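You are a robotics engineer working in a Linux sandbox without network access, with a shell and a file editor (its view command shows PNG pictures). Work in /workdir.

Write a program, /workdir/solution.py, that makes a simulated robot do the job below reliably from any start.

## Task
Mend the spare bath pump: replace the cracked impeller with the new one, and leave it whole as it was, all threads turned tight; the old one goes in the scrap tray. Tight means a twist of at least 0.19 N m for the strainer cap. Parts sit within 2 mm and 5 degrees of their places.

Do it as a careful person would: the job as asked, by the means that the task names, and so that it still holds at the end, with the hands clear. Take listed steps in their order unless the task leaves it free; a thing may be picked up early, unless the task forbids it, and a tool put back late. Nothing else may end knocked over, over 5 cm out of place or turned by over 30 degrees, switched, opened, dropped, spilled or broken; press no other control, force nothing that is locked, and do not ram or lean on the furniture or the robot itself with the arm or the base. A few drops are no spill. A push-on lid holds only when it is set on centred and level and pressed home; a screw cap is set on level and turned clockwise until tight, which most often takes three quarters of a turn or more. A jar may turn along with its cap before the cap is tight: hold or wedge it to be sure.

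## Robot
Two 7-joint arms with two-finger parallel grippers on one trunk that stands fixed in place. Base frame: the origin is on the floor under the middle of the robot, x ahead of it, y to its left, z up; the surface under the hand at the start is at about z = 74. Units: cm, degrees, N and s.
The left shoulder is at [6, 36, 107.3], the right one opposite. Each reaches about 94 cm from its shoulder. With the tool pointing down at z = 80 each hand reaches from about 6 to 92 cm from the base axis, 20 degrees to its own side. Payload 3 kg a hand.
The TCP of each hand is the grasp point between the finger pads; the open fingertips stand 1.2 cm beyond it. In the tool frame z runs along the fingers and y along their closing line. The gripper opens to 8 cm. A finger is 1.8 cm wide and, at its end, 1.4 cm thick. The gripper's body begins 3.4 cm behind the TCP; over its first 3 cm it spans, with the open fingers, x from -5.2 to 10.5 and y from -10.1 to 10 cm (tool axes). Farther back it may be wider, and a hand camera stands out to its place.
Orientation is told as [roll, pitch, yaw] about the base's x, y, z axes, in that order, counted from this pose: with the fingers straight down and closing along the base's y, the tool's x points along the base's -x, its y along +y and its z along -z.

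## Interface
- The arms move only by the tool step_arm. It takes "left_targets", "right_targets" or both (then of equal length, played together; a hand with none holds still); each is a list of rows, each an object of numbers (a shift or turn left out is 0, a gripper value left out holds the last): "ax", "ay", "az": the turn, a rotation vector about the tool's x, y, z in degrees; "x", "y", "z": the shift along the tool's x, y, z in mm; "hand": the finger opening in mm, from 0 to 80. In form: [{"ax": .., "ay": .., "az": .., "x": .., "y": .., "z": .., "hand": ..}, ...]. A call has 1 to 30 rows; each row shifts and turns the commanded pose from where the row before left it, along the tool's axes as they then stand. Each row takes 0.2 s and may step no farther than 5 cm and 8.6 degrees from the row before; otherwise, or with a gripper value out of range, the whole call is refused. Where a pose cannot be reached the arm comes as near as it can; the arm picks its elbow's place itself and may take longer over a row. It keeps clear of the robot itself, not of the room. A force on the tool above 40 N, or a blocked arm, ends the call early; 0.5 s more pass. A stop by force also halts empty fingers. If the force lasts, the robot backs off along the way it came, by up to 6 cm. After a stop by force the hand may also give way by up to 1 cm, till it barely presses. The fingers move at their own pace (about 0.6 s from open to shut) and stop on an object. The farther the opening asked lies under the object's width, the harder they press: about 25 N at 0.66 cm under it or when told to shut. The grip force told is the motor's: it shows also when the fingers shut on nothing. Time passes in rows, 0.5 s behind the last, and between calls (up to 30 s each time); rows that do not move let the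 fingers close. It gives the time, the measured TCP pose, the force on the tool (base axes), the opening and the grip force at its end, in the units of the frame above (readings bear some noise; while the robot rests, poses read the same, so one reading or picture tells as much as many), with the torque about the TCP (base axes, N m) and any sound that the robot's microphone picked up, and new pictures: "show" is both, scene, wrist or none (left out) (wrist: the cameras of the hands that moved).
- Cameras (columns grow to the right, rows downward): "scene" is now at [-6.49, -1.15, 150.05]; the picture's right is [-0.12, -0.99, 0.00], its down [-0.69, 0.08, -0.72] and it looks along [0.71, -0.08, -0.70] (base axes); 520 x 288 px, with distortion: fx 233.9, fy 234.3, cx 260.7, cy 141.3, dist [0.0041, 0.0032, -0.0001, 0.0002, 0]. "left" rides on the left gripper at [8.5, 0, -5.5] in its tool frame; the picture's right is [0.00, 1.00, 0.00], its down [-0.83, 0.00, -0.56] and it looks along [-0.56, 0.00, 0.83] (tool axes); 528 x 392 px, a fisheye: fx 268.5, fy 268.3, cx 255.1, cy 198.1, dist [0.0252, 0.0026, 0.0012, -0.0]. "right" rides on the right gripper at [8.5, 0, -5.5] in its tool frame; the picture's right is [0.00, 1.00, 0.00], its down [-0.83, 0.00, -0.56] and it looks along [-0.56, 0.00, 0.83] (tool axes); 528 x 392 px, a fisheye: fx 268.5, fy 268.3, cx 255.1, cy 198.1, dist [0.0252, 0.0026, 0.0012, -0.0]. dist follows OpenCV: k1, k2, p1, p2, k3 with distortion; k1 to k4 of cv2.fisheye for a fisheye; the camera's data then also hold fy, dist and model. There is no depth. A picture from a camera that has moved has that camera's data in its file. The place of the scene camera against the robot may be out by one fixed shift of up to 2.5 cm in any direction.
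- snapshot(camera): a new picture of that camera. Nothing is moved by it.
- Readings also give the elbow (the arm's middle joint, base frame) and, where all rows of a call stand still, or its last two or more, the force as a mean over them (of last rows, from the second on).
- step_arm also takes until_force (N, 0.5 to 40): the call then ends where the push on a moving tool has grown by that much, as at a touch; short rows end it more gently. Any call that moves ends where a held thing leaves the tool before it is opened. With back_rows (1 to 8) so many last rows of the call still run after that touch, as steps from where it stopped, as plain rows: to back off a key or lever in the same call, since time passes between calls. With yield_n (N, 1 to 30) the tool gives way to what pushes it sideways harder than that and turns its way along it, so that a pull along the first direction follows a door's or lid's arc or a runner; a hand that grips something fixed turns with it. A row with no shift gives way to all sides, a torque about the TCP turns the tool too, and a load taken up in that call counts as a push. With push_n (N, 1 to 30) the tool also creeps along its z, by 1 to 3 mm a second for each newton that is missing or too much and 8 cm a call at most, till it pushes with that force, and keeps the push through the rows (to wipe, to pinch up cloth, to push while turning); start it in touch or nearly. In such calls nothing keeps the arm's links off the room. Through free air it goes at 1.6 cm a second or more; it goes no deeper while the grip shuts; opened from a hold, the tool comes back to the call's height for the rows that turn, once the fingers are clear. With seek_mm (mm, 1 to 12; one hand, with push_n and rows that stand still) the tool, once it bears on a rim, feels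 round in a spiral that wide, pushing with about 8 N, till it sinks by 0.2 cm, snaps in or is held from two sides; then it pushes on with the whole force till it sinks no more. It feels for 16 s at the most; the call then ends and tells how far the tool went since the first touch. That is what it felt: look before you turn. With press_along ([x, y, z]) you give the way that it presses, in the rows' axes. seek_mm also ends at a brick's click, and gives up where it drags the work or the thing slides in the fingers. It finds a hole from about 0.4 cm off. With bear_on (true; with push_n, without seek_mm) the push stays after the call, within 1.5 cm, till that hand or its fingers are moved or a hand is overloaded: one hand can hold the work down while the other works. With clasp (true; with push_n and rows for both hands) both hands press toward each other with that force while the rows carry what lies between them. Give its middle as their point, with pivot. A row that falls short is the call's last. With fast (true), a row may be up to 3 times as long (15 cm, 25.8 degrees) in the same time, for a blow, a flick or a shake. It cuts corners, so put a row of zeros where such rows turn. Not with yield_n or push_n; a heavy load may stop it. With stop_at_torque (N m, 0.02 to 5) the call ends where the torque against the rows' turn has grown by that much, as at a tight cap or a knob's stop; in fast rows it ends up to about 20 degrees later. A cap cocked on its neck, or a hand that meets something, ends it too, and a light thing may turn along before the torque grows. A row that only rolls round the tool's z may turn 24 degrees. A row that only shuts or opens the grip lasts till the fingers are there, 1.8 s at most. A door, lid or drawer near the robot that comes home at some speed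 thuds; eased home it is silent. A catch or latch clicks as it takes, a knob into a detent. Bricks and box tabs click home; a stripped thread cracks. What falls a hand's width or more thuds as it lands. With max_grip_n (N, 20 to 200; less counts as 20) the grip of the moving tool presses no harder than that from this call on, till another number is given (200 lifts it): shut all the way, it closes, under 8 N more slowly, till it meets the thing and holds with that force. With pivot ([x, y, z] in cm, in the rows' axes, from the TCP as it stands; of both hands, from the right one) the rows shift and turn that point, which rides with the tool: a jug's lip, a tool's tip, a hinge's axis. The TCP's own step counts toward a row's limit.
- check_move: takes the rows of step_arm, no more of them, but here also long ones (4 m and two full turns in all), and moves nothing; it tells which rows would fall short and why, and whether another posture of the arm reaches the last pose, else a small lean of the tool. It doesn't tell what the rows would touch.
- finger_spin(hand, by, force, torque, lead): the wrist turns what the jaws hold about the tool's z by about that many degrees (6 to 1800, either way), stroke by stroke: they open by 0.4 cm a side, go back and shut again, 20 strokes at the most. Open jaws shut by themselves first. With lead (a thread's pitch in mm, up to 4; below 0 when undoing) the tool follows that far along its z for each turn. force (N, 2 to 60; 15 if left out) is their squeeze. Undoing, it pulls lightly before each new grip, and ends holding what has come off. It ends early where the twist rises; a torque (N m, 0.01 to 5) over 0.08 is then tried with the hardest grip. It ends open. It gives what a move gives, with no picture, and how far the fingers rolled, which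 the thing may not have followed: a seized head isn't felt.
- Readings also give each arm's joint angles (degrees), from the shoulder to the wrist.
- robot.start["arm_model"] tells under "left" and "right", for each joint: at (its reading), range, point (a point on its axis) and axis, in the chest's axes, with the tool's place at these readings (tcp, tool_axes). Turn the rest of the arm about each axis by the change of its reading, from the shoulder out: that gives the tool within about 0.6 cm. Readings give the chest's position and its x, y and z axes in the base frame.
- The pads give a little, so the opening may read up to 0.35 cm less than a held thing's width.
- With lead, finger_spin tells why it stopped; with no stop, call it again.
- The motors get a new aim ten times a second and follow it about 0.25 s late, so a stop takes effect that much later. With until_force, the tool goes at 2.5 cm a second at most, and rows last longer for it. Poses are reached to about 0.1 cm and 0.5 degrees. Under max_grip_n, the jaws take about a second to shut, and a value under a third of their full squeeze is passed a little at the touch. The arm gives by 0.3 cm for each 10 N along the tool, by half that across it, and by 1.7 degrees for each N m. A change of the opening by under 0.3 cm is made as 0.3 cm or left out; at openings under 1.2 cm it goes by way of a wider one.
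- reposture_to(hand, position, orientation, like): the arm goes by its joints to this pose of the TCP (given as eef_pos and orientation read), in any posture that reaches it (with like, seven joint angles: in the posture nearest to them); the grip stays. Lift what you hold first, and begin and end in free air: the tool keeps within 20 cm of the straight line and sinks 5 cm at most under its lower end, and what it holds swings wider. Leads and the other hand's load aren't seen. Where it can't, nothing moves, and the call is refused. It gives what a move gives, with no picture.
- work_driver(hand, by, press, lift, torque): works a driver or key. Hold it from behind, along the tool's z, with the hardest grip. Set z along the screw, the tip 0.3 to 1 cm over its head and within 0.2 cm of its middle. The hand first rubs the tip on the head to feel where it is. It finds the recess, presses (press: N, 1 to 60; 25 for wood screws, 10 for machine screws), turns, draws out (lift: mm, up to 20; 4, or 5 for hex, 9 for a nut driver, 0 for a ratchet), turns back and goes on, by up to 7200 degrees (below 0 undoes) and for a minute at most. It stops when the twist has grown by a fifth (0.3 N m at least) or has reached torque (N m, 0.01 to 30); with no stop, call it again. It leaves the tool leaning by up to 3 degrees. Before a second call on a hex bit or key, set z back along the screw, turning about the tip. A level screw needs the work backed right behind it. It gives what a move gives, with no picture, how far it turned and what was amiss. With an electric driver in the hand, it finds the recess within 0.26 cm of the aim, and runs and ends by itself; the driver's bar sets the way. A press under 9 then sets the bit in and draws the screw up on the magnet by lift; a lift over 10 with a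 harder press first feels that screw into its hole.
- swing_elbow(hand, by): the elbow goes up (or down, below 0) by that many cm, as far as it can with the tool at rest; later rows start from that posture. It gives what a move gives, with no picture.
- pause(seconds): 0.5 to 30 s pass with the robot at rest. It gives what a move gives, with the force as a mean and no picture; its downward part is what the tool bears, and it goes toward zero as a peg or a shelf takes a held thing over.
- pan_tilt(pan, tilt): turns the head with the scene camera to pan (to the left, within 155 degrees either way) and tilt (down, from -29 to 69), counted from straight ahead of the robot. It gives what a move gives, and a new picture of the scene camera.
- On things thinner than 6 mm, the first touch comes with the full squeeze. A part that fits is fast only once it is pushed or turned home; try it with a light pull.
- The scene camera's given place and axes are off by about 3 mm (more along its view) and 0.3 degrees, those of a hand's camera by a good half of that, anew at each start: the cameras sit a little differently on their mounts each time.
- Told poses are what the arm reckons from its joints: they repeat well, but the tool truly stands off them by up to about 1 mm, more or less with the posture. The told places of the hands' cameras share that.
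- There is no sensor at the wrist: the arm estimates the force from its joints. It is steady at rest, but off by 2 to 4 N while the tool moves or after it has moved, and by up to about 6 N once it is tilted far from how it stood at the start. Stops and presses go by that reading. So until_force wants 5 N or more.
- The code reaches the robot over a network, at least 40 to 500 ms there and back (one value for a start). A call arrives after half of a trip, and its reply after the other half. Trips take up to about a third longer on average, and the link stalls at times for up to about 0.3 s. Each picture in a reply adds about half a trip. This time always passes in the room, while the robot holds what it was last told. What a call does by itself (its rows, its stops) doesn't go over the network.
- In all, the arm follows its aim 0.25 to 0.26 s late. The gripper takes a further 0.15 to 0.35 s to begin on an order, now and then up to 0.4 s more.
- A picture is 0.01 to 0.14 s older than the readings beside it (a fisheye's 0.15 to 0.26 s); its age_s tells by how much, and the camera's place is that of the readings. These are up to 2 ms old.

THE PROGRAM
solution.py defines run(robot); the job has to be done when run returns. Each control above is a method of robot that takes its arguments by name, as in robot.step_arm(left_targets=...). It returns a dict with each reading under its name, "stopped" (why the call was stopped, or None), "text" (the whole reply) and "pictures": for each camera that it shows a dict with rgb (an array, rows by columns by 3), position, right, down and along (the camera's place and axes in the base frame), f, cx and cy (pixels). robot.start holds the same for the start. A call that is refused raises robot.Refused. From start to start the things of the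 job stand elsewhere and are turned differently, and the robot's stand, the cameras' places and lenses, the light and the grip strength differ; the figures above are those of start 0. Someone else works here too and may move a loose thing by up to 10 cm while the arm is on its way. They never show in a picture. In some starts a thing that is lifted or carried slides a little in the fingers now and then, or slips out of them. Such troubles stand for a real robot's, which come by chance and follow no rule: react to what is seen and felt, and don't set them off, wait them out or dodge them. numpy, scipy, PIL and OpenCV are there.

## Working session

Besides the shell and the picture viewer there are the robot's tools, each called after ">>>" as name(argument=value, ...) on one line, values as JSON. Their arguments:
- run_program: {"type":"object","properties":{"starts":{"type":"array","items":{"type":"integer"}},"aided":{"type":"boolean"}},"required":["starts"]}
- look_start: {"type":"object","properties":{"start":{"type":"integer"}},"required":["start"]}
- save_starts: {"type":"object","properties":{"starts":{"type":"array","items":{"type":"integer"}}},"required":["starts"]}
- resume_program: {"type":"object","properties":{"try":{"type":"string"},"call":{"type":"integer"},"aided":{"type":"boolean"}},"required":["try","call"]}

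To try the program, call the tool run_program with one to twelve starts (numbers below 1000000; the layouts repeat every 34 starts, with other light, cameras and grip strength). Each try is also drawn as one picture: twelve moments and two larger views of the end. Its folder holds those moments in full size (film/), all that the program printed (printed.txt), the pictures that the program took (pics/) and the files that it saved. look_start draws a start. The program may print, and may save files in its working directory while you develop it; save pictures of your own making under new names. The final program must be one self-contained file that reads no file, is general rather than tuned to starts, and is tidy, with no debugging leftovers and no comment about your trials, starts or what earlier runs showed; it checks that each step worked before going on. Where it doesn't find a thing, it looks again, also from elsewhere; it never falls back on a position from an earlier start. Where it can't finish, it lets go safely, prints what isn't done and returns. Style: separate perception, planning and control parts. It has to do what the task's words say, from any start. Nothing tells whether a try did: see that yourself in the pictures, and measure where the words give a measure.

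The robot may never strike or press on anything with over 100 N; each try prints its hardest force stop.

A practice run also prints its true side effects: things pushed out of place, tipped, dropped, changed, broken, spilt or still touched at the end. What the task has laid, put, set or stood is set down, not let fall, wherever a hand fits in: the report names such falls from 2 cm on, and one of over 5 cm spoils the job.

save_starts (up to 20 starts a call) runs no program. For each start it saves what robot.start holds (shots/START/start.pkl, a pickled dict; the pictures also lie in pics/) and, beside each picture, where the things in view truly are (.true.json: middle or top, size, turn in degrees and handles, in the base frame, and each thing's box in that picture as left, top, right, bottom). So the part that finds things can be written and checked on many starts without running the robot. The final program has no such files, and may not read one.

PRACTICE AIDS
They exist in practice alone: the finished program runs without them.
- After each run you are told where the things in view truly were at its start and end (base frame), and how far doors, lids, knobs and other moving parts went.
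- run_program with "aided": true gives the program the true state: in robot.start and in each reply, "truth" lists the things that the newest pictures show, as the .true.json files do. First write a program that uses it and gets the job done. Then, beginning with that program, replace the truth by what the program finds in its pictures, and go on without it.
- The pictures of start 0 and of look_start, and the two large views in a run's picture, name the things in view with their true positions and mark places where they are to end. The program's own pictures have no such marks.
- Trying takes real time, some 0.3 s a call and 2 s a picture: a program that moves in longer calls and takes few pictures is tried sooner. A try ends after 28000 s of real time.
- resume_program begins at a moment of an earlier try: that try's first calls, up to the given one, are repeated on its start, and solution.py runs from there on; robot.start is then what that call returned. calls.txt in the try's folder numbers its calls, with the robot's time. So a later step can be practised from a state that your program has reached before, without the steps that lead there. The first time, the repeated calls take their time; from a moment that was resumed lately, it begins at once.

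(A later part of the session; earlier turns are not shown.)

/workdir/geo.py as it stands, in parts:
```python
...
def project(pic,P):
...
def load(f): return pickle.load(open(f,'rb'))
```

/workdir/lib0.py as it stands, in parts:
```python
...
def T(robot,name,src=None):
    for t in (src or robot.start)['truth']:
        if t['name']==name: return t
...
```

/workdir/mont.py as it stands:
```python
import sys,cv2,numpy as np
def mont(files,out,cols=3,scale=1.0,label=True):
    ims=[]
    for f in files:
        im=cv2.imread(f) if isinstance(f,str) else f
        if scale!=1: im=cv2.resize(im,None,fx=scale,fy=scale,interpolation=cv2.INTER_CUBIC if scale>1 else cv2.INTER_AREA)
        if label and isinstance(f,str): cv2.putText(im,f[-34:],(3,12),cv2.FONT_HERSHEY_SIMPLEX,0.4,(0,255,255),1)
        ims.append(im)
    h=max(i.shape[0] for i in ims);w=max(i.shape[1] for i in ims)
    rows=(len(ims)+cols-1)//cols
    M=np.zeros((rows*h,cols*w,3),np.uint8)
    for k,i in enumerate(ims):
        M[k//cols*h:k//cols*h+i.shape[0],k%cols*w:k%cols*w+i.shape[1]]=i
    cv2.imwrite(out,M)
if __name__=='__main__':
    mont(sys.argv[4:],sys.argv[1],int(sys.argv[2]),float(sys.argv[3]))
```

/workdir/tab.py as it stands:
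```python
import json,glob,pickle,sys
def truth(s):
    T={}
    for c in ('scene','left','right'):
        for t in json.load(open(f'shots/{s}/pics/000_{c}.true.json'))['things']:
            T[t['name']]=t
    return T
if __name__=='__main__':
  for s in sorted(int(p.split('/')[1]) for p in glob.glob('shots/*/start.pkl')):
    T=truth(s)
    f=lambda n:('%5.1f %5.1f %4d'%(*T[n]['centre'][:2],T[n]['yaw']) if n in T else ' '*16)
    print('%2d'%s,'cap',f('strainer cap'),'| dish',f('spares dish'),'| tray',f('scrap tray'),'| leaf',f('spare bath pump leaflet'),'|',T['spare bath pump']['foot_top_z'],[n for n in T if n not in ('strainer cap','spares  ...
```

View /workdir/view/a.png

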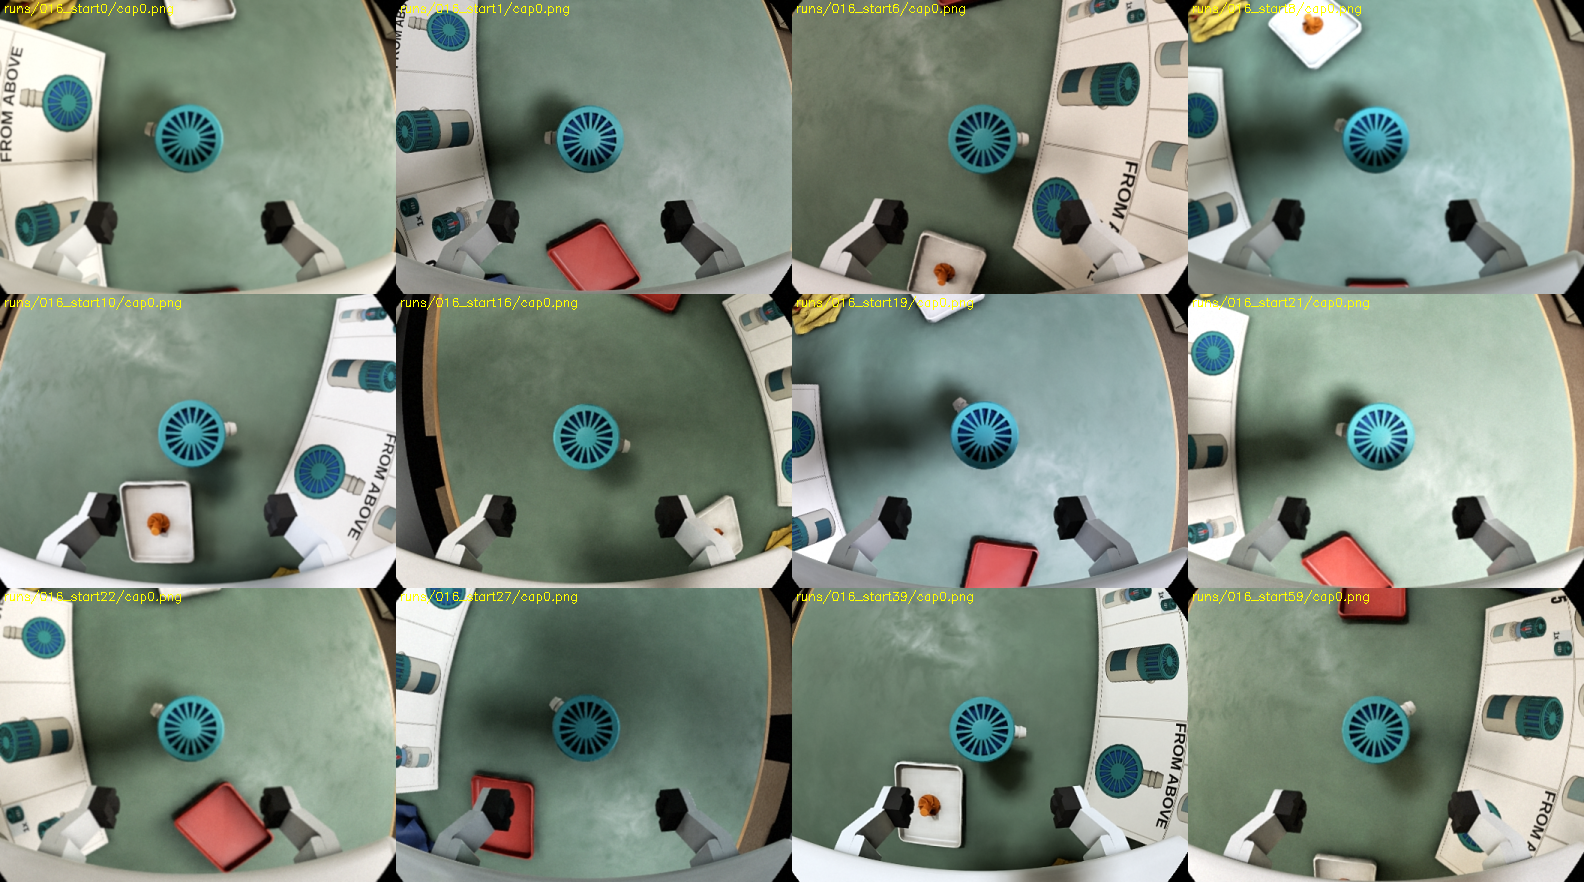

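View /workdir/view/b.png

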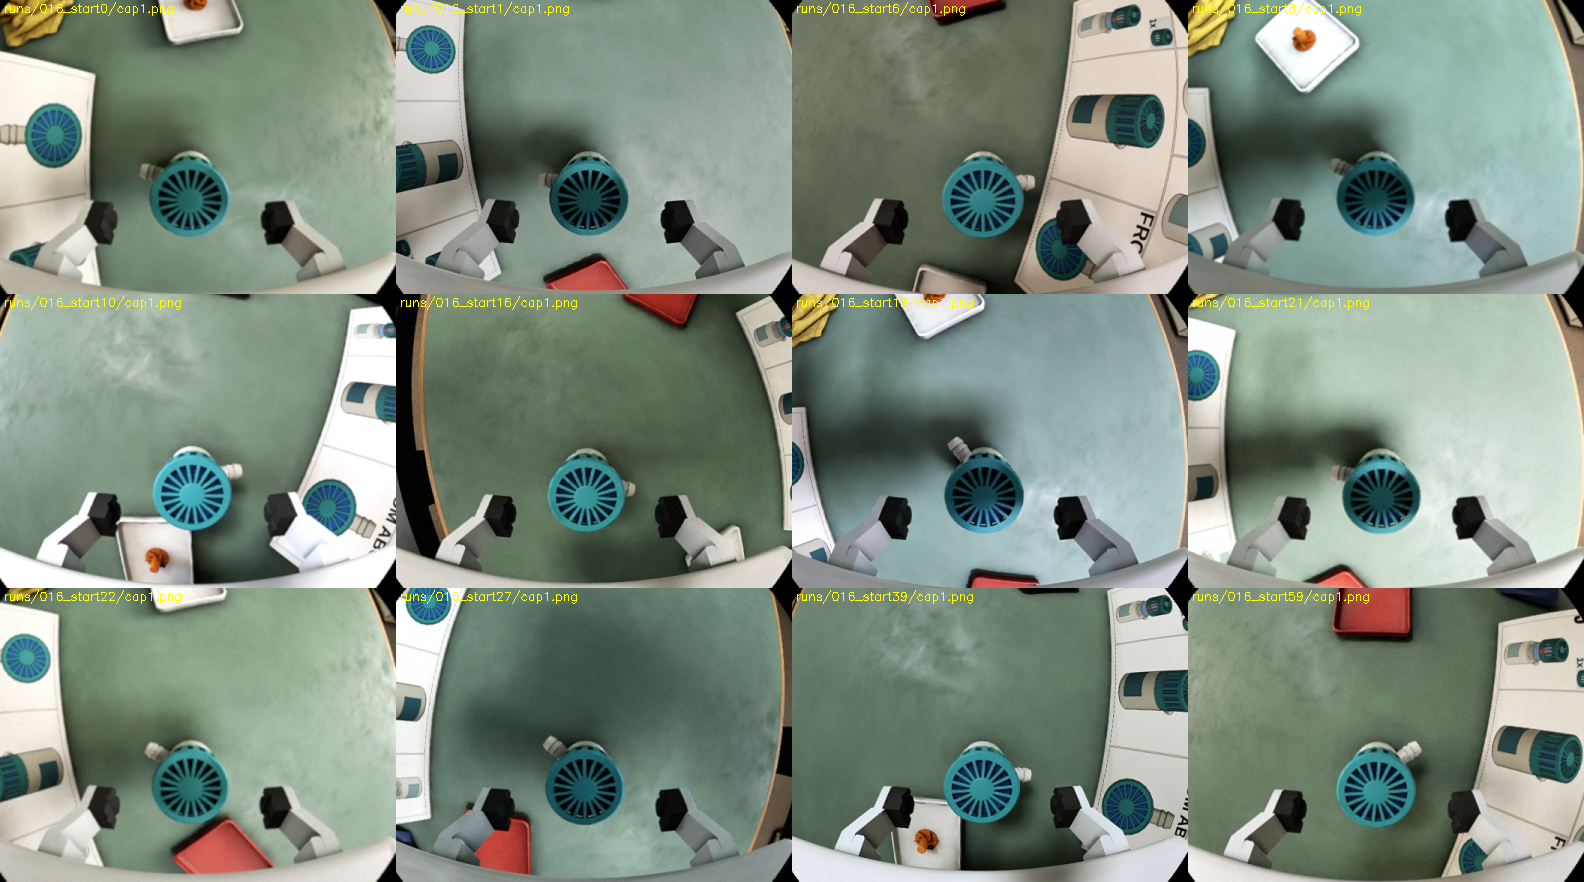

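View /workdir/view/c.png

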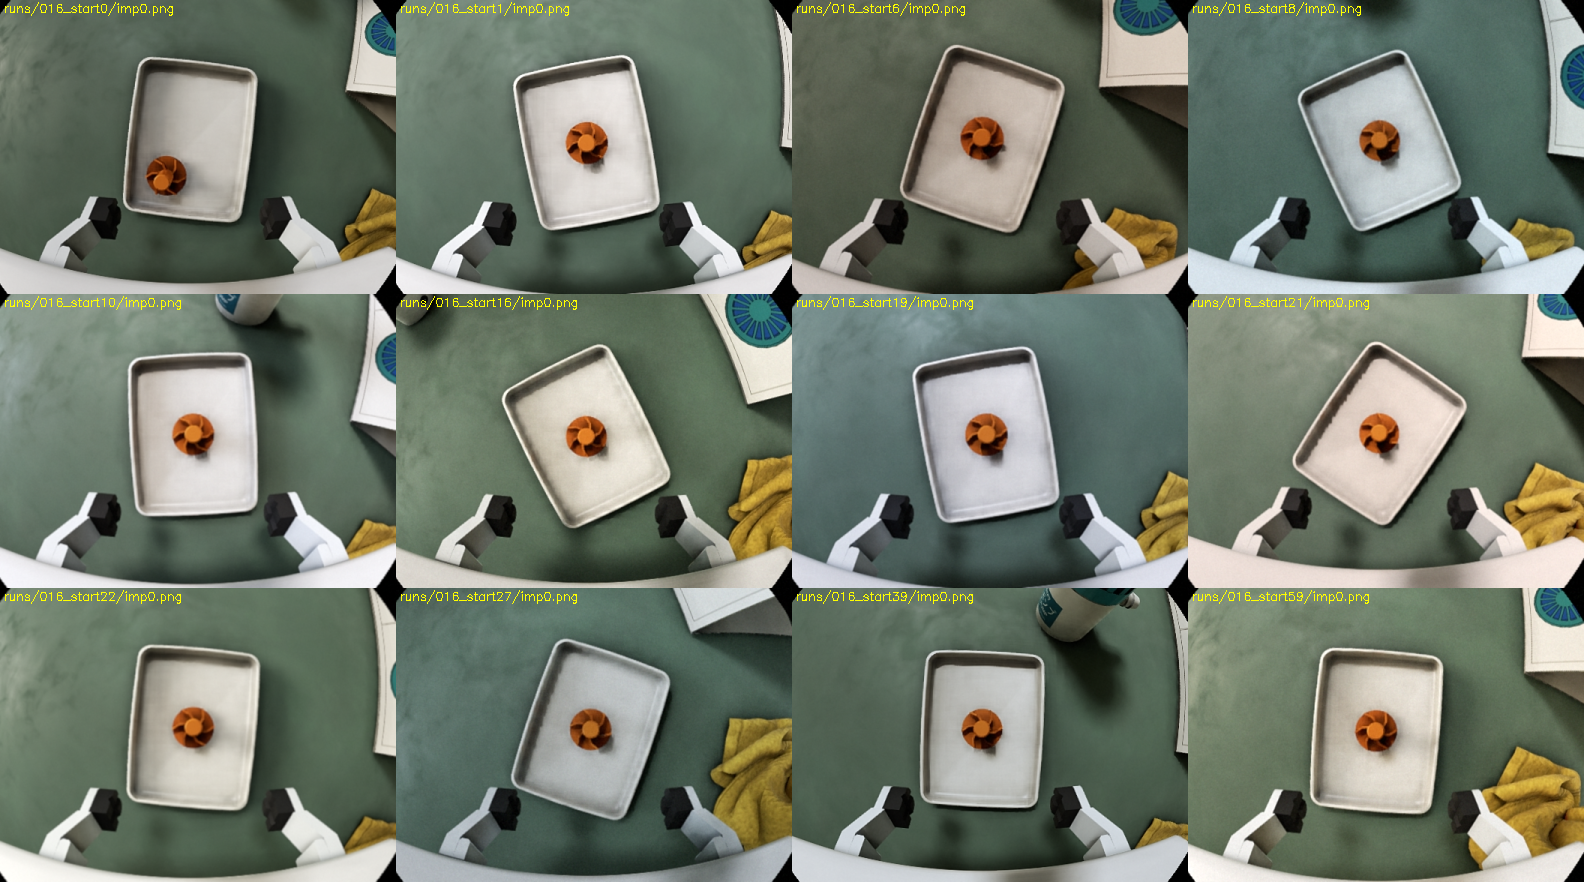

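```bash
cd /workdir; python3 -c "
import pickle,pprint,numpy as np
log,am=pickle.load(open('runs/016_start0/log.pkl','rb'))
pprint.pprint(am,width=200,compact=True)
for l in log: print(l[0],l[1],np.round(l[2],1),l[4],l[5])
s=pickle.load(open('shots/0/start.pkl','rb'))
print([k for k in s])
print(s['chest position'],s['chest axes'])
for k in (5,25):
  pass
for k in (39,59):
  p=pickle.load(open(f'runs/016_start{k}/sv1.pkl','rb'))
  print(k,[(t['name'],t.get('centre'),t['yaw'] if 'yaw' in t else '') for t in p['truth']])
"

```

```text
{'left': {'at': [15.76, -4.21, 5.1, 116.92, 0.42, 67.31, 20.7],
          'axis': [[0.0, 0.0, -1.0], [0.2717, 0.9624, 0.0], [0.0707, -0.02, -0.9973], [0.356, 0.9345, 0.0065], [-0.8629, 0.326, 0.3862], [0.3533, 0.9355, -0.0002], [0.0005, 0.0, 1.0]],
          'point': [[6.0, 36.0, 0.0], [6.0, 36.0, 0.0], [3.76, 36.63, 31.51], [11.45, 33.7, 32.12], [47.55, 20.0, 24.9], [47.55, 20.0, 24.9], [55.77, 16.89, 14.2]],
          'range': [[-164.0, 164.0], [-99.0, 99.0], [-164.0, 164.0], [6.0, 174.0], [-164.0, 164.0], [-33.0, 179.0], [-209.0, 119.0]],
          'slides': [False, False, False, False, False, False, False],
          'tcp': [55.77, 16.89, 4.2],
          'tool_axes': [[-1.0, -0.0001, 0.0005], [-0.0001, 1.0, 0.0], [-0.0005, 0.0, -1.0]]},
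 'right': {'at': [0.17, -19.35, 3.6, 145.6, 1.42, 53.69, 2.54],
           'axis': [[0.0, 0.0, 1.0], [-0.0029, 1.0, 0.0], [-0.3313, -0.001, 0.9435], [-0.0621, 0.9979, -0.0208], [0.8052, 0.0378, -0.5918], [-0.0474, 0.9989, -0.0008], [0.0006, -0.0008, -1.0]],
           'point': [[6.0, -36.0, 0.0], [6.0, -36.0, 0.0], [-4.47, -36.03, 29.82], [3.3, -35.49, 32.54], [39.08, -33.6, 16.47], [39.08, -33.6, 16.47], [47.88, -33.19, 5.77]],
           'range': [[-164.0, 164.0], [-99.0, 99.0], [-164.0, 164.0], [6.0, 174.0], [-164.0, 164.0], [-33.0, 179.0], [-209.0, 119.0]],
           'slides': [False, False, False, False, False, False, False],
           'tcp': [47.89, -33.2, -4.23],
           'tool_axes': [[-1.0, -0.0032, -0.0006], [-0.0032, 1.0, -0.0008], [0.0006, -0.0008, -1.0]]}}
start left [ 55.8  16.9 111.5] [15.8, -4.2, 5.1, 116.9, 0.4, 67.3, 20.7] [11.51, 33.7, 139.4]
start right [ 47.9 -33.2 103.1] [0.2, -19.3, 3.6, 145.6, 1.4, 53.7, 2.5] [3.29, -35.49, 139.81]
up left [ 55.8  16.9 112. ] [15.7, -4.4, 5.1, 116.4, 0.4, 68.0, 20.7] [11.41, 33.7, 139.41]
up right [ 47.9 -33.2 112. ] [0.2, -24.6, 3.3, 136.5, 1.4, 67.9, 2.5] [0.28, -35.59, 139.51]
survey left [ 63.  33. 109.] [5.6, 16.3, -3.5, 91.5, 1.9, 92.2, 1.6] [22.8, 34.9, 135.31]
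survey right [ 63. -11. 109.] [10.9, 26.6, 13.7, 77.4, 1.9, 95.2, 24.2] [26.48, -30.08, 132.0]
survey right [ 63. -33. 109.] [-2.6, 16.5, 6.2, 91.4, -0.5, 92.3, 4.0] [22.78, -35.91, 135.3]
survey left [ 63.  11. 109.] [18.0, 26.0, 4.4, 77.5, 5.4, 95.2, 21.8] [26.03, 28.79, 132.11]
rest left [ 55.  38. 112.] [3.4, 0.9, -5.6, 107.5, -0.4, 91.5, -2.3] [14.7, 36.29, 138.81]
mid right [ 60. -20. 112.] [4.8, 14.1, 11.1, 90.7, 2.8, 94.8, 16.1] [21.4, -33.09, 136.01]
over right [ 65.4 -12.6 112. ] [8.4, 7.2, 7.0, 107.8, 34.4, 55.5, 98.0] [17.8, -33.2, 137.6]
hover right [ 65.4 -12.6  92.8] [8.4, 21.8, 9.6, 115.7, 45.0, 36.1, 81.5] [24.9, -31.78, 133.61]
low right [66.1 -8.4 90. ] [11.5, 27.7, 10.8, 111.6, 45.2, 32.2, 83.5] [27.09, -30.1, 131.53]
rest right [ 55. -38. 112.] [0.9, -11.8, -3.1, 124.6, -0.4, 67.1, -2.3] [7.59, -36.38, 139.9]
over left [ 70.4  19.2 112. ] [11.5, 13.8, -4.5, 98.1, 36.1, 62.9, 92.2] [21.3, 33.5, 136.01]
hover left [70.4 19.2 81.8] [10.2, 38.6, 0.4, 104.2, 53.6, 38.0, 66.9] [31.7, 31.3, 126.91]
['stopped', 'text', 'time', 'left_eef_pos', 'left_orientation', 'left_force', 'left_ft_torque', 'left_gripper_width', 'left_grip_force', 'left_joint angles', 'left_elbow', 'right_eef_pos', 'right_orientation', 'right_force', 'right_ft_torque', 'right_gripper_width', 'right_grip_force', 'right_joint angles', 'right_elbow', 'chest position', 'chest axes', 'head pan, tilt', 'pictures', 'arm_model']
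[0.0, -0.02, 107.32] [[1.0, 0.0, 0.0], [0.0, 1.0, 0.0], [0.0, 0.0, 1.0]]
39 [('spare bath pump', [74.4, 12.3, 78.1], 95.0), ('new impeller', [81.4, 24.9, 75.9], 97.0), ('pump filter', [75.5, 12.4, 83.8], 95.0), ('strainer cap', [75.5, 12.4, 83.3], 95.0), ('pump scrap', None, 112.0), ('spare bath pump leaflet', [49.4, 2.0, 87.3], 92.0), ('yellow t-shirt', [52.2, 41.6, 77.2], ''), ('scrap tray', [72.3, -21.0, 74.8], 112.0), ('spares dish', [81.4, 24.9, 74.8], 97.0), ('blue shorts', [53.1, -39.5, 77.4], '')]
59 [('spare bath pump', [61.1, 9.7, 78.1], 134.0), ('new impeller', [62.9, 37.5, 75.9], 95.0), ('pump filter', [61.8, 10.4, 83.8], 134.0), ('strainer cap', [61.8, 10.4, 83.3], 134.0), ('pump scrap', None, 97.0), ('spares dish', [62.9, 37.5, 74.8], 95.0), ('scrap tray', [66.4, -12.3, 74.8], 97.0), ('yellow t-shirt', [42.2, 46.6, 77.2], ''), ('spare bath pump leaflet', [38.7, 8.4, 87.3], 88.0), ('blue shorts', [43.1, -34.6, 77.4], '')]
```

```bash
cd /workdir; cat > kin0.py <<'EOF'
import numpy as np, pickle
from scipy.spatial.transform import Rotation as Rot
class Kin:
    def __init__(s,m,chest):
        s.at=np.radians(m['at']); s.ax=np.array(m['axis'],float); s.ax/=np.linalg.norm(s.ax,axis=1)[:,None]
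        s.pt=np.array(m['point'],float)+chest; s.tcp=np.array(m['tcp'])+chest
        s.R=Rot.from_matrix(np.array(m['tool_axes']).T).as_matrix(); s.lim=np.radians(m['range'])
    def chain(s,q):
        n=len(q); R=np.tile(np.eye(3),(n,1,1)); t=np.zeros((n,3)); out=[]
        for j in range(7):
            Q=Rot.from_rotvec((q[:,j]-s.at[j])[:,None]*s.ax[j]).as_matrix()
            t=t+np.einsum('nij,nj->ni',R,s.pt[j]-Q@s.pt[j]); R=R@Q; out.append((R,t))
        return out
    def fk(s,q):
        R,t=s.chain(q)[-1]; return R@s.tcp+t, R@s.R
    def ik(s,q,p,Rg,it=20,w=20.):
        q=q.copy()
        for _ in range(it):
            ch=s.chain(q); R,t=ch[-1]; tp=R@s.tcp+t
            e=np.concatenate([p-tp,w*Rot.from_matrix(Rg@(R@s.R).transpose(0,2,1)).as_rotvec()],1)
            J=np.zeros((len(q),6,7))
            for j,(Rj,tj) in enumerate(ch):
                a=Rj@s.ax[j]; J[:,:3,j]=np.cross(a,tp-(Rj@s.pt[j]+tj)); J[:,3:,j]=w*a
            d=np.einsum('nij,ni->nj',J,np.linalg.solve(J@J.transpose(0,2,1)+1.0*np.eye(6),e[...,None])[...,0])
            d*=np.minimum(1,0.3/np.maximum(np.abs(d).max(1),1e-9))[:,None]
            q=np.clip(q+d,s.lim[:,0],s.lim[:,1])
        return q,np.linalg.norm(e,axis=1)
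if __name__=='__main__':
  np.set_printoptions(suppress=True,precision=1,linewidth=200)
  for k in (0,21,16):
    log,am=pickle.load(open(f'runs/016_start{k}/log.pkl','rb'))
    K={h:Kin(am[h],np.array([0,-0.02,107.32])) for h in am}; prev={}
    for tag,h,p,R,q,el in log:
        p=np.array(p);R=np.array(R);q=np.radians([q])
        fp,fR=K[h].fk(q)
        s='%6s %5s fk err %s %.2f'%(tag,h,fp[0]-p,np.degrees(Rot.from_matrix(fR[0].T@R).magnitude()))
        if h in prev:
            p0,R0,q0=prev[h]; rv=Rot.from_matrix(R0.T@R).as_rotvec(); qq=q0
            for t in np.linspace(0,1,21)[1:]:
                qq,e=K[h].ik(qq,(p0+t*(p-p0))[None],(R0@Rot.from_rotvec(rv*t).as_matrix())[None],it=4)
            s+=' pred-true %s'%np.degrees(qq-q)[0]
        print(s); prev[h]=(p,R,q)
EOF
python3 kin0.py
```

```text
 start  left fk err [ 0. -0.  0.] 0.04
 start right fk err [-0. -0. -0.] 0.09
    up  left fk err [0. 0. 0.] 0.06 pred-true [ 0.1  0.  -0.   0.   0.  -0.  -0. ]
    up right fk err [-0.1  0.   0.1] 0.19 pred-true [-0.   0.2 -0.  -0.1  0.1  0.  -0.1]
survey  left fk err [-0.  0.  0.] 0.33 pred-true [ 0.2  0.  -0.1 -0.  -0.1  0.   0.3]
survey right fk err [ 0.  -0.  -0.1] 0.28 pred-true [-0.1 -0.2  0.1  0.3  0.1 -0.3 -0.2]
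survey right fk err [-0.   0.1 -0.1] 0.31 pred-true [-0.3 -0.1  0.3  0.  -0.1 -0.1 -0.3]
survey  left fk err [ 0.  -0.1 -0. ] 0.17 pred-true [ 0.1 -0.2 -0.3  0.2  0.2 -0.1 -0.2]
  rest  left fk err [-0.  -0.   0.1] 0.35 pred-true [ 0.5  0.1 -0.4 -0.1 -0.2  0.1  0.3]
   mid right fk err [-0.  -0.1 -0. ] 0.33 pred-true [-0.1  0.   0.3 -0.1 -0.1 -0.1 -0.1]
  over right fk err [ 0.  -0.1 -0. ] 0.28 pred-true [-0.1  0.   0.2 -0.  -0.  -0.1 -0.2]
 hover right fk err [ 0.1 -0.2 -0. ] 0.19 pred-true [-0.1 -0.   0.2  0.1  0.  -0.1 -0.1]
   low right fk err [ 0.  -0.1  0. ] 0.19 pred-true [ 0.   0.1  0.1 -0.1 -0.  -0.1 -0.1]
  rest right fk err [ 0. -0. -0.] 0.42 pred-true [-3.   0.   2.9 -0.1  0.4  0.2  0. ]
  over  left fk err [-0.  0.  0.] 0.42 pred-true [ 0.4  0.  -0.3  0.  -0.1 -0.1 -0.3]
 hover  left fk err [ 0.  -0.1  0.1] 0.20 pred-true [-1.1  0.   1.3  0.1 -1.1 -0.7  0.5]
 start  left fk err [-0.1 -0.  -0. ] 0.13
 start right fk err [-0.  -0.1  0. ] 0.07
    up  left fk err [-0.  0. -0.] 0.15 pred-true [ 0.1 -0.  -0.1  0.   0.  -0.2 -0.1]
    up right fk err [-0.  -0.1  0. ] 0.08 pred-true [ 0.   0.1  0.1 -0.  -0.  -0.1  0.1]
survey  left fk err [0.  0.1 0. ] 0.22 pred-true [ 0.6 -0.1 -0.6  0.3  0.  -0.2  0.1]
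survey right fk err [-0.  0.  0.] 0.20 pred-true [-0.2 -0.   0.1  0.   0.1 -0.1 -0.1]
survey right fk err [-0.1 -0.1  0.1] 0.14 pred-true [-0.2  0.2  0.4 -0.1 -0.1 -0.   0.1]
survey  left fk err [0.1 0.  0. ] 0.26 pred-true [ 0.4 -0.2 -0.6  0.4  0.4 -0.3 -0.2]
  rest  left fk err [-0.  -0.1  0. ] 0.10 pred-true [ 0.7  0.  -0.8  0.  -0.1 -0.   0. ]
   mid right fk err [-0.1  0.1  0.1] 0.28 pred-true [-0.3  0.1  0.1 -0.   0.1 -0.1 -0.2]
  over right fk err [ 0.  -0.1  0.1] 0.36 pred-true [ 0.1 -0.3 -0.   0.7 -0.1 -0.6 -0.2]
 hover right fk err [ 0.  -0.1 -0. ] 0.26 pred-true [ 0.2 -0.3 -0.1  0.4  0.1 -0.4  0. ]
   low right fk err [ 0.  -0.1  0. ] 0.26 pred-true [ 0.2 -0.1 -0.1  0.2 -0.1 -0.3  0.1]
  rest right fk err [-0.1 -0.  -0. ] 0.37 pred-true [-0.2  0.1  0.3 -0.2 -0.2  0.2  0.5]
  over  left fk err [ 0.  -0.   0.1] 0.33 pred-true [ 0.7  0.  -0.7  0.2  0.1 -0.1 -0.3]
 hover  left fk err [-0.1 -0.1  0. ] 0.21 pred-true [-1.3 -0.   1.4 -0.  -1.1 -0.5  0.5]
 start  left fk err [-0.   0.1  0. ] 0.10
 start right fk err [ 0.  -0.   0.1] 0.06
    up  left fk err [-0.  0.  0.] 0.07 pred-true [ 0.   0.1 -0.  -0.   0.  -0.  -0.1]
    up right fk err [-0.1 -0.   0. ] 0.06 pred-true [ 0.   0.1 -0.  -0.1 -0.1 -0.   0. ]
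survey  left fk err [-0.  0.  0.] 0.20 pred-true [-0.1  0.1  0.1 -0.1  0.1  0.1  0.1]
survey right fk err [ 0. -0.  0.] 0.18 pred-true [ 0.1 -0.2 -0.1  0.3  0.1 -0.2 -0.2]
survey right fk err [-0.1  0.   0.1] 0.18 pred-true [-0.1  0.2  0.1 -0.2 -0.2  0.1  0.1]
survey  left fk err [-0.  -0.1  0. ] 0.32 pred-true [-0.1 -0.  -0.1  0.1  0.3 -0.1 -0.2]
  rest  left fk err [-0.   0.1  0. ] 0.21 pred-true [ 0.2  0.2 -0.1 -0.2  0.   0.2  0.2]
   mid right fk err [-0.  -0.1  0. ] 0.34 pred-true [-0.1  0.1  0.2 -0.2  0.1  0.  -0.2]
  over right fk err [-0.  -0.1  0.1] 0.24 pred-true [ 0.2  0.2 -0.  -0.1 -0.3 -0.2  0.1]
 hover right fk err [-0.1  0.  -0. ] 0.27 pred-true [-0.1  0.   0.2  0.  -0.1 -0.3  0.1]
   low right fk err [-0. -0. -0.] 0.24 pred-true [ 0.1  0.1  0.  -0.  -0.2 -0.3  0.2]
  rest right fk err [-0.  -0.   0.1] 0.25 pred-true [-4.9  0.2  4.7 -0.1  0.9  0.2 -0.7]
  over right fk err [-0.  0.  0.] 0.27 pred-true [ 0.5  0.1 -0.5 -0.2 -0.2  0.1  0.1]
 hover right fk err [-0.1 -0.1  0. ] 0.20 pred-true [ 0.4  0.1 -0.3 -0.2 -0.1  0.   0.2]
```

```bash
cd /workdir; cat > p1.py <<'EOF'
import numpy as np,cv2,pickle,sys
from geo import *
from mont import mont
xs=np.arange(25,105,.25);ys=np.arange(-60,60,.25)
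X,Y=np.meshgrid(xs,ys,indexing='ij')
outs=[]
for k in (0,1,6,8,10,16,19,21,22,27,39,59):
    L=[];V=[]
    for i in range(4):
        pic=load(f'runs/016_start{k}/sv{i}.pkl')
        uv=project(pic,np.stack([X,Y,74+0*X],-1)).astype(np.float32)
        im=cv2.remap(pic['rgb'],uv[...,0],uv[...,1],cv2.INTER_LINEAR).astype(np.float32)
        ok=(uv[...,0]>2)&(uv[...,0]<525)&(uv[...,1]>2)&(uv[...,1]<345)&(np.hypot(uv[...,0]-264,uv[...,1]-196)<290)
        du=np.abs(uv[...,0]-pic['cx'])
        ok&=~((uv[...,1]>255)&(du>85)&(du<150+(uv[...,1]-255)*1.1))
        l=np.log(im+8)
        m=ok&(X>55)&(X<85)&(np.abs(Y)<40)
        l-=np.median(l[m],0)
        L.append(l);V.append(ok)
    L=np.array(L);V=np.array(V)
    Lm=np.where(V[...,None],L,np.nan)
    med=np.nanmedian(Lm,0)
    o=np.nan_to_num(np.exp(med)*[90,115,100]).clip(0,255).astype(np.uint8)[::-1,::-1,::-1].copy()
    cv2.putText(o,str(k),(5,15),0,0.5,(0,255,255),1);outs.append(o)
mont(outs,'view/a.png',3,1.0)
EOF
python3 p1.py 2>/dev/null
```

```text
(no output)
```

View /workdir/view/a.png

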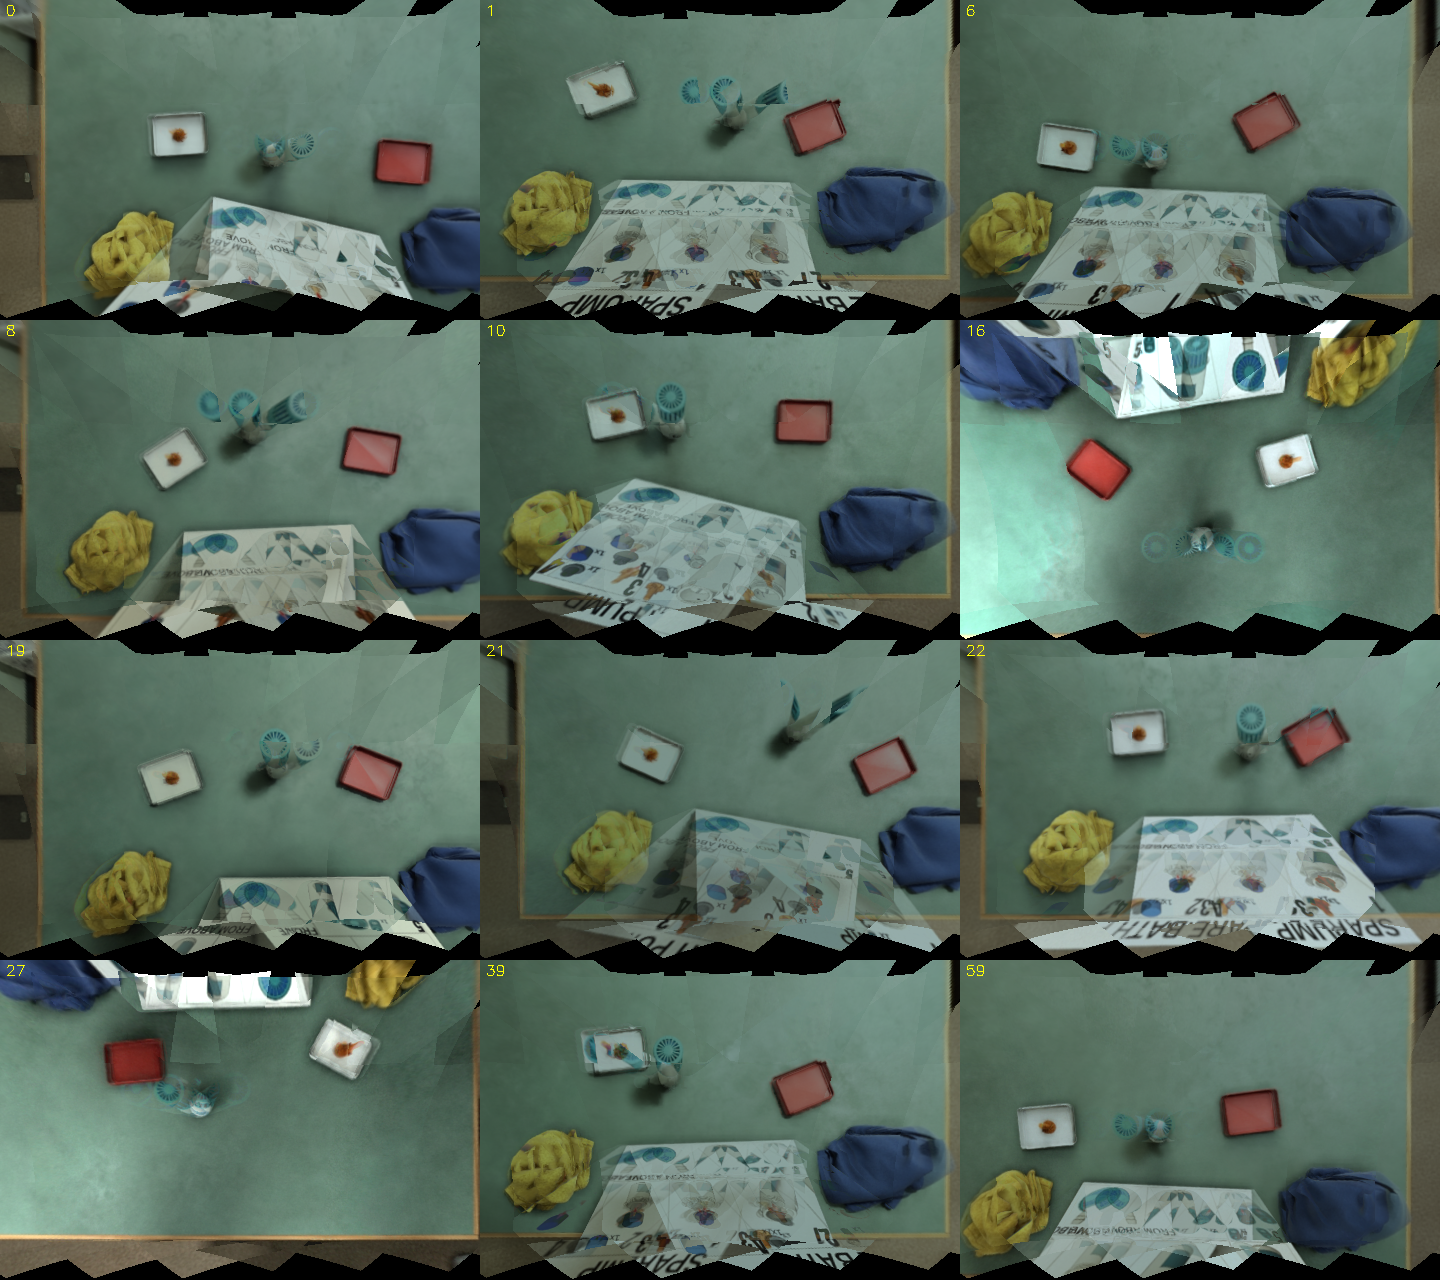

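```bash
cd /workdir; ls runs/007_start7/*.png runs/008_start7/*.png runs/009_start7/*.png runs/010_start7/*.png runs/011_start7/*.png runs/012_start7/*.png runs/013_start7/*.png runs/014_start7/*.png | tr '\n' ' '; python3 mont.py view/a.png 4 0.75 runs/009_start7/[hw]*.png runs/010_start7/[hw]*.png runs/011_start7/[hw]*.png
```

```text
runs/007_start7/film.png runs/007_start7/h0.png runs/007_start7/h1.png runs/007_start7/s0.png runs/007_start7/w0.png runs/008_start7/film.png runs/008_start7/h0.png runs/008_start7/h1.png runs/008_start7/h10.png runs/008_start7/h2.png runs/008_start7/h3.png runs/008_start7/h4.png runs/008_start7/h5.png runs/008_start7/h6.png runs/008_start7/h7.png runs/008_start7/h8.png runs/008_start7/h9.png runs/008_start7/s0.png runs/008_start7/w0.png runs/009_start7/film.png runs/009_start7/h0.png runs/009_start7/h1.png runs/009_start7/h2.png runs/009_start7/h3.png runs/009_start7/w3.png runs/010_start7/film.png runs/010_start7/h0.png runs/010_start7/h1.png runs/010_start7/h2.png runs/010_start7/h3.png runs/010_start7/h4.png runs/010_start7/w1.png runs/010_start7/w2.png runs/010_start7/w3.png runs/010_start7/w4.png runs/011_start7/film.png runs/011_start7/h0.png runs/011_start7/h1.png runs/011_start7/h2.png runs/011_start7/h3.png runs/011_start7/h4.png runs/011_start7/w0.png runs/011_start7/w1.png runs/011_start7/w2.png runs/011_start7/w4.png runs/012_start7/film.png runs/013_start7/film.png runs/014_start7/film.png runs/014_start7/h0.png 
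```

View /workdir/view/a.png

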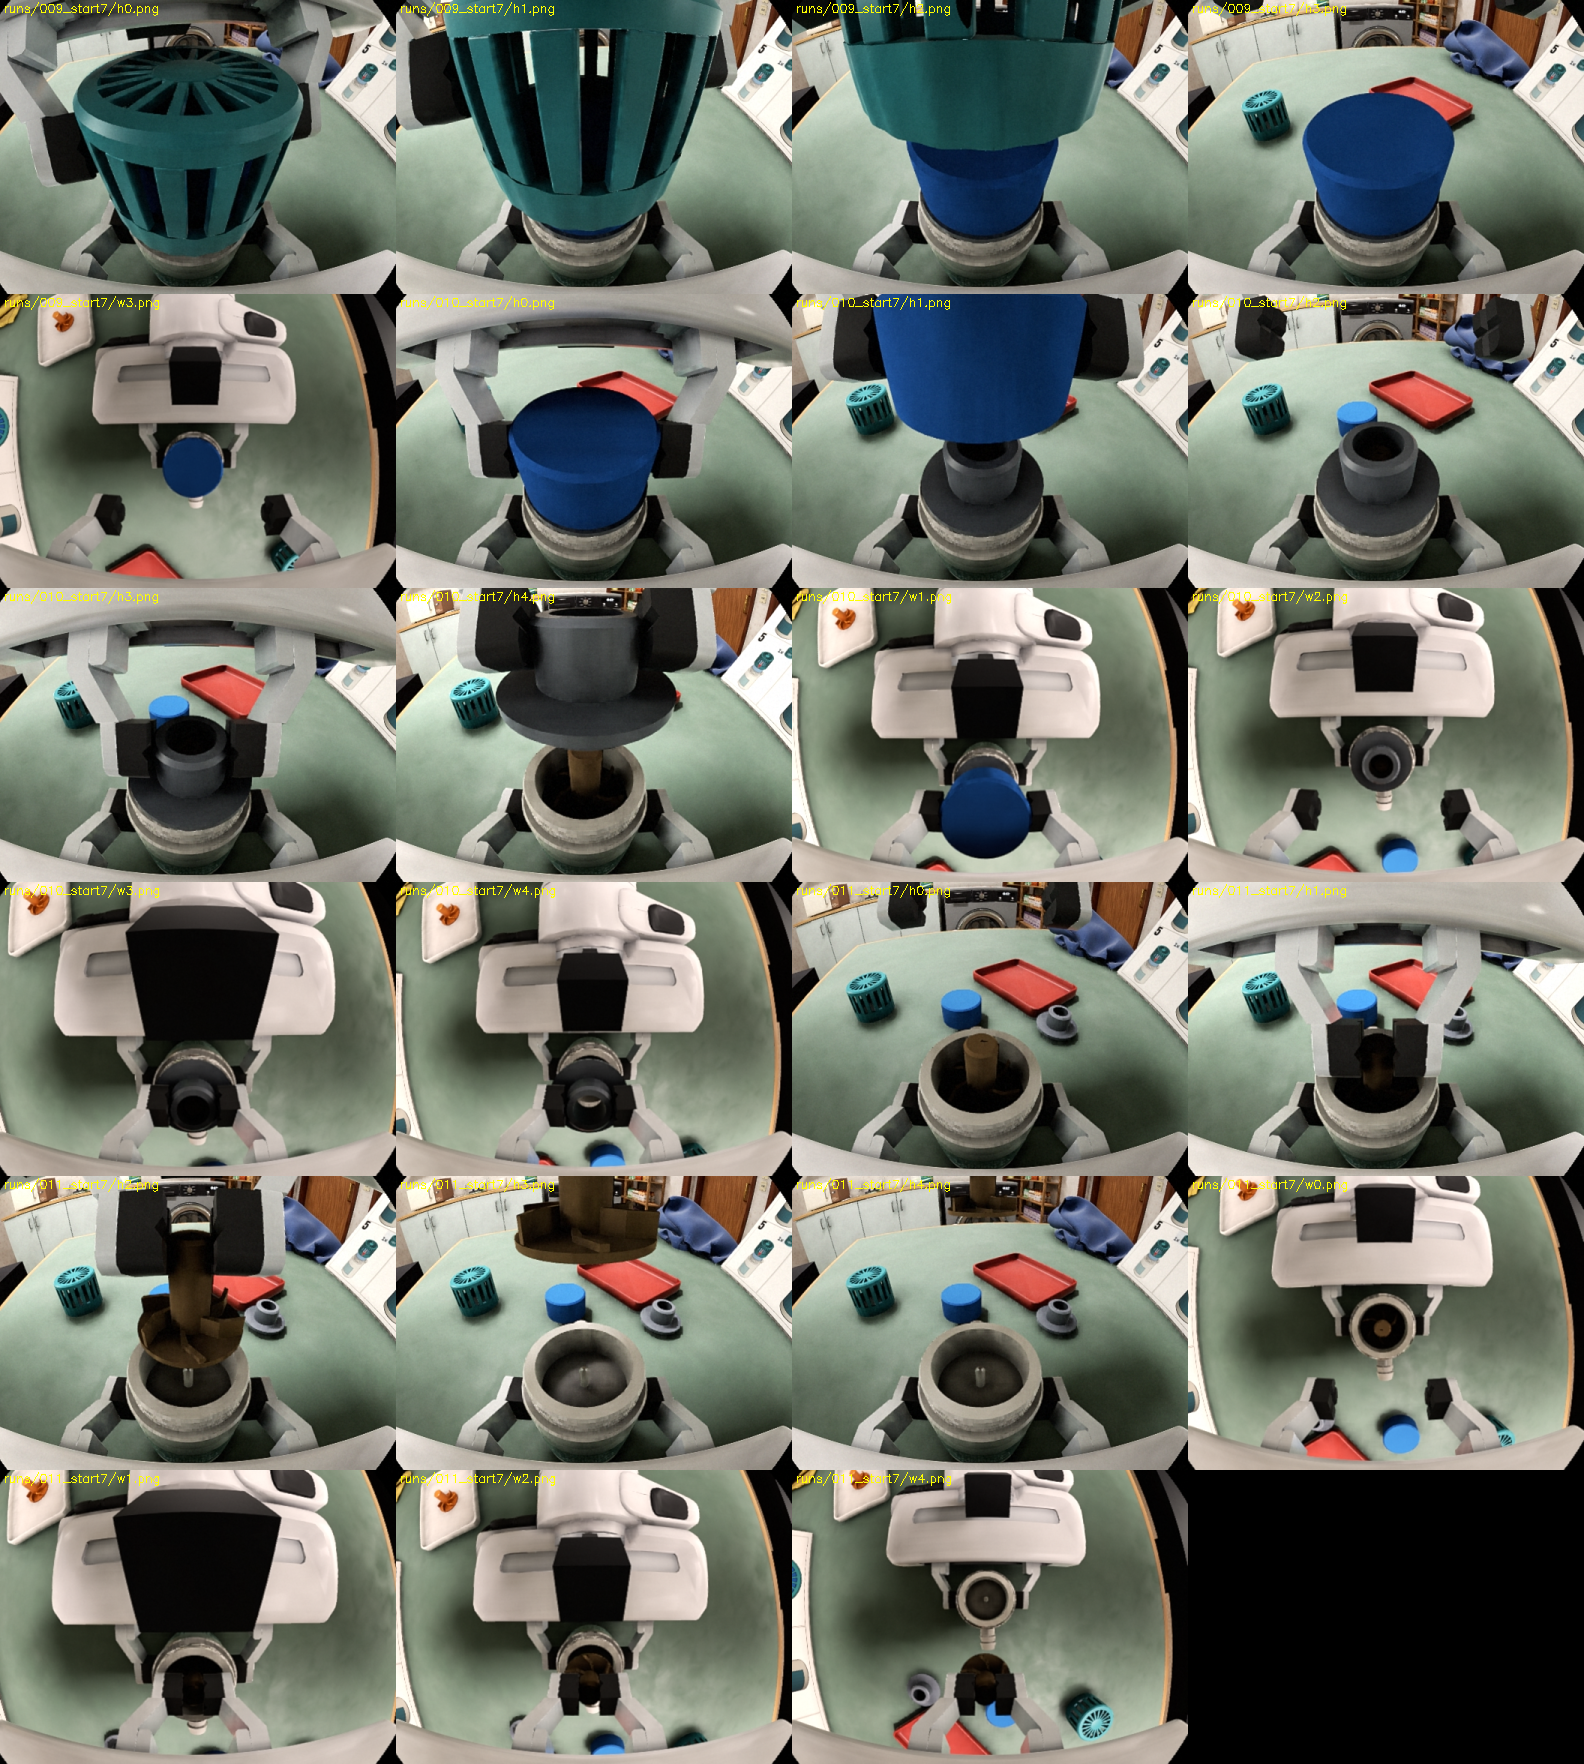

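```bash
cd /workdir; cat > layouts.py <<'EOF'
import pickle,glob,numpy as np
from tab import truth
def layout(s):
    T=truth(s)
    for d in glob.glob('runs/016_start*'):
        if int(d.split('start')[1])%34==s:
            for i in range(4):
                for t in pickle.load(open(d+f'/sv{i}.pkl','rb'))['truth']: T.setdefault(t['name'],t)
    return T
if __name__=='__main__':
  for s in (7,16,26,27,33,10,21,22,0,19):
    T=layout(s)
    print(s,{n:(t.get('centre'),t.get('yaw')) for n,t in T.items() if n in('scrap tray','spare bath pump leaflet','blue shorts','yellow t-shirt')})
  print([s for s in range(34) if 'blue shorts' not in layout(s) or 'yellow t-shirt' not in layout(s)])
EOF
python3 layouts.py; python3 - <<'EOF'
import pickle,numpy as np,cv2
from kin0 import Kin
from geo import project
def balls(K,side):
    S,J3,E,W,F=K.pt[0],K.pt[2],K.pt[3],K.pt[4],K.pt[6]
    a4,a5,a6=K.ax[3],K.ax[4],K.ax[5]
    fore=a5*np.sign(a5@(W-E)); inner=-side*a6
    B=[]
    for t in (0.3,0.55,0.8): B.append((2,S+t*(J3-S),6.5))
    for t in (-5,5): B.append((3,E+t*a4,6.5))
    for t in (31,26,21): B.append((4,W-t*fore,6))
    for t,o,r in ((16,4,4.5),(11,7,4),(6,8,4),(0,8,5)): B.append((4,W-t*fore+o*inner,r))
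    B.append((5,W,5.5))
    return B
for s in (0,5):
    st=pickle.load(open(f'shots/{s}/start.pkl','rb'))
pic=None
import json,glob
for d,n in (('runs/016_start0','014'),('runs/007_start7',None)):
    pass
log,am=pickle.load(open('runs/016_start0/log.pkl','rb'))
j=json.load(open('runs/016_start0/pics/014_scene.json'));print(j)
im=cv2.resize(cv2.imread('runs/016_start0/pics/014_scene.png'),None,fx=2.5,fy=2.5,interpolation=cv2.INTER_CUBIC)
pic={k:np.array(v) if isinstance(v,list) else v for k,v in j.items()}
for h,side,q in (('left',1,log[8][4]),('right',-1,log[6][4])):
    K=Kin(am[h],np.array([0,0,107.32])); ch=K.chain(np.radians([q]))
    for l,p,r in balls(K,side):
        P=ch[l][0][0]@p+ch[l][1][0]; z=(P-pic['position'])@pic['along']
        if z>8:
            uv=project(pic,P)*2.5; cv2.circle(im,tuple(int(v) for v in uv),int(2.5*pic['f']*r/z),(0,0,255),1)
cv2.imwrite('view/a.png',im)
EOF
```

```text
7 {'scrap tray': ([65.5, 23.9, 74.8], -63.0), 'spare bath pump leaflet': ([95.1, 6.0, 87.3], -97.0)}
16 {'scrap tray': ([67.1, 25.1, 74.8], -128.0), 'blue shorts': ([91.9, 44.6, 77.4], None), 'spare bath pump leaflet': ([92.8, 1.5, 87.3], -81.0), 'yellow t-shirt': ([92.8, -36.6, 77.2], None)}
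26 {'scrap tray': ([64.6, 28.4, 74.8], -112.0)}
27 {'scrap tray': ([78.9, 25.5, 74.8], -85.0)}
33 {'scrap tray': ([63.8, 22.2, 74.8], -81.0)}
10 {'yellow t-shirt': ([52.2, 41.6, 77.2], None), 'spare bath pump leaflet': ([50.6, 3.3, 87.3], 76.0), 'blue shorts': ([53.1, -39.5, 77.4], None), 'scrap tray': ([79.3, -20.4, 74.8], 88.0)}
21 {'spare bath pump leaflet': ([49.4, -13.0, 87.3], 79.0), 'yellow t-shirt': ([52.2, 26.6, 77.2], None), 'blue shorts': ([53.2, -54.5, 77.4], None), 'scrap tray': ([73.2, -40.6, 74.8], 115.0)}
22 {'blue shorts': ([53.1, -49.6, 77.4], None), 'yellow t-shirt': ([52.2, 31.6, 77.2], None), 'spare bath pump leaflet': ([51.3, -7.2, 87.3], 91.0), 'scrap tray': ([80.2, -28.2, 74.8], 120.0)}
0 {'spare bath pump leaflet': ([41.8, -11.5, 87.3], 77.0), 'blue shorts': ([43.1, -54.6, 77.4], None), 'scrap tray': ([64.4, -40.1, 74.8], 85.0), 'yellow t-shirt': ([42.2, 26.6, 77.2], None)}
19 {'spare bath pump leaflet': ([36.0, -16.4, 87.3], 90.0), 'yellow t-shirt': ([42.2, 26.6, 77.2], None), 'blue shorts': ([43.2, -54.6, 77.4], None), 'scrap tray': ([71.2, -32.1, 74.8], 69.0)}
[7, 13, 20, 26, 27, 33]
{'position': [-6.49, -1.16, 150.05], 'right': [-0.1151, -0.9934, 0.0], 'down': [-0.6939, 0.0804, -0.7156], 'along': [0.7108, -0.0823, -0.6985], 'f': 233.9, 'cx': 260.7, 'cy': 141.3, 'fy': 234.3, 'dist': [0.0041, 0.0032, -0.0001, 0.0002, 0], 'model': 'radial', 'age_s': 0.097}
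```

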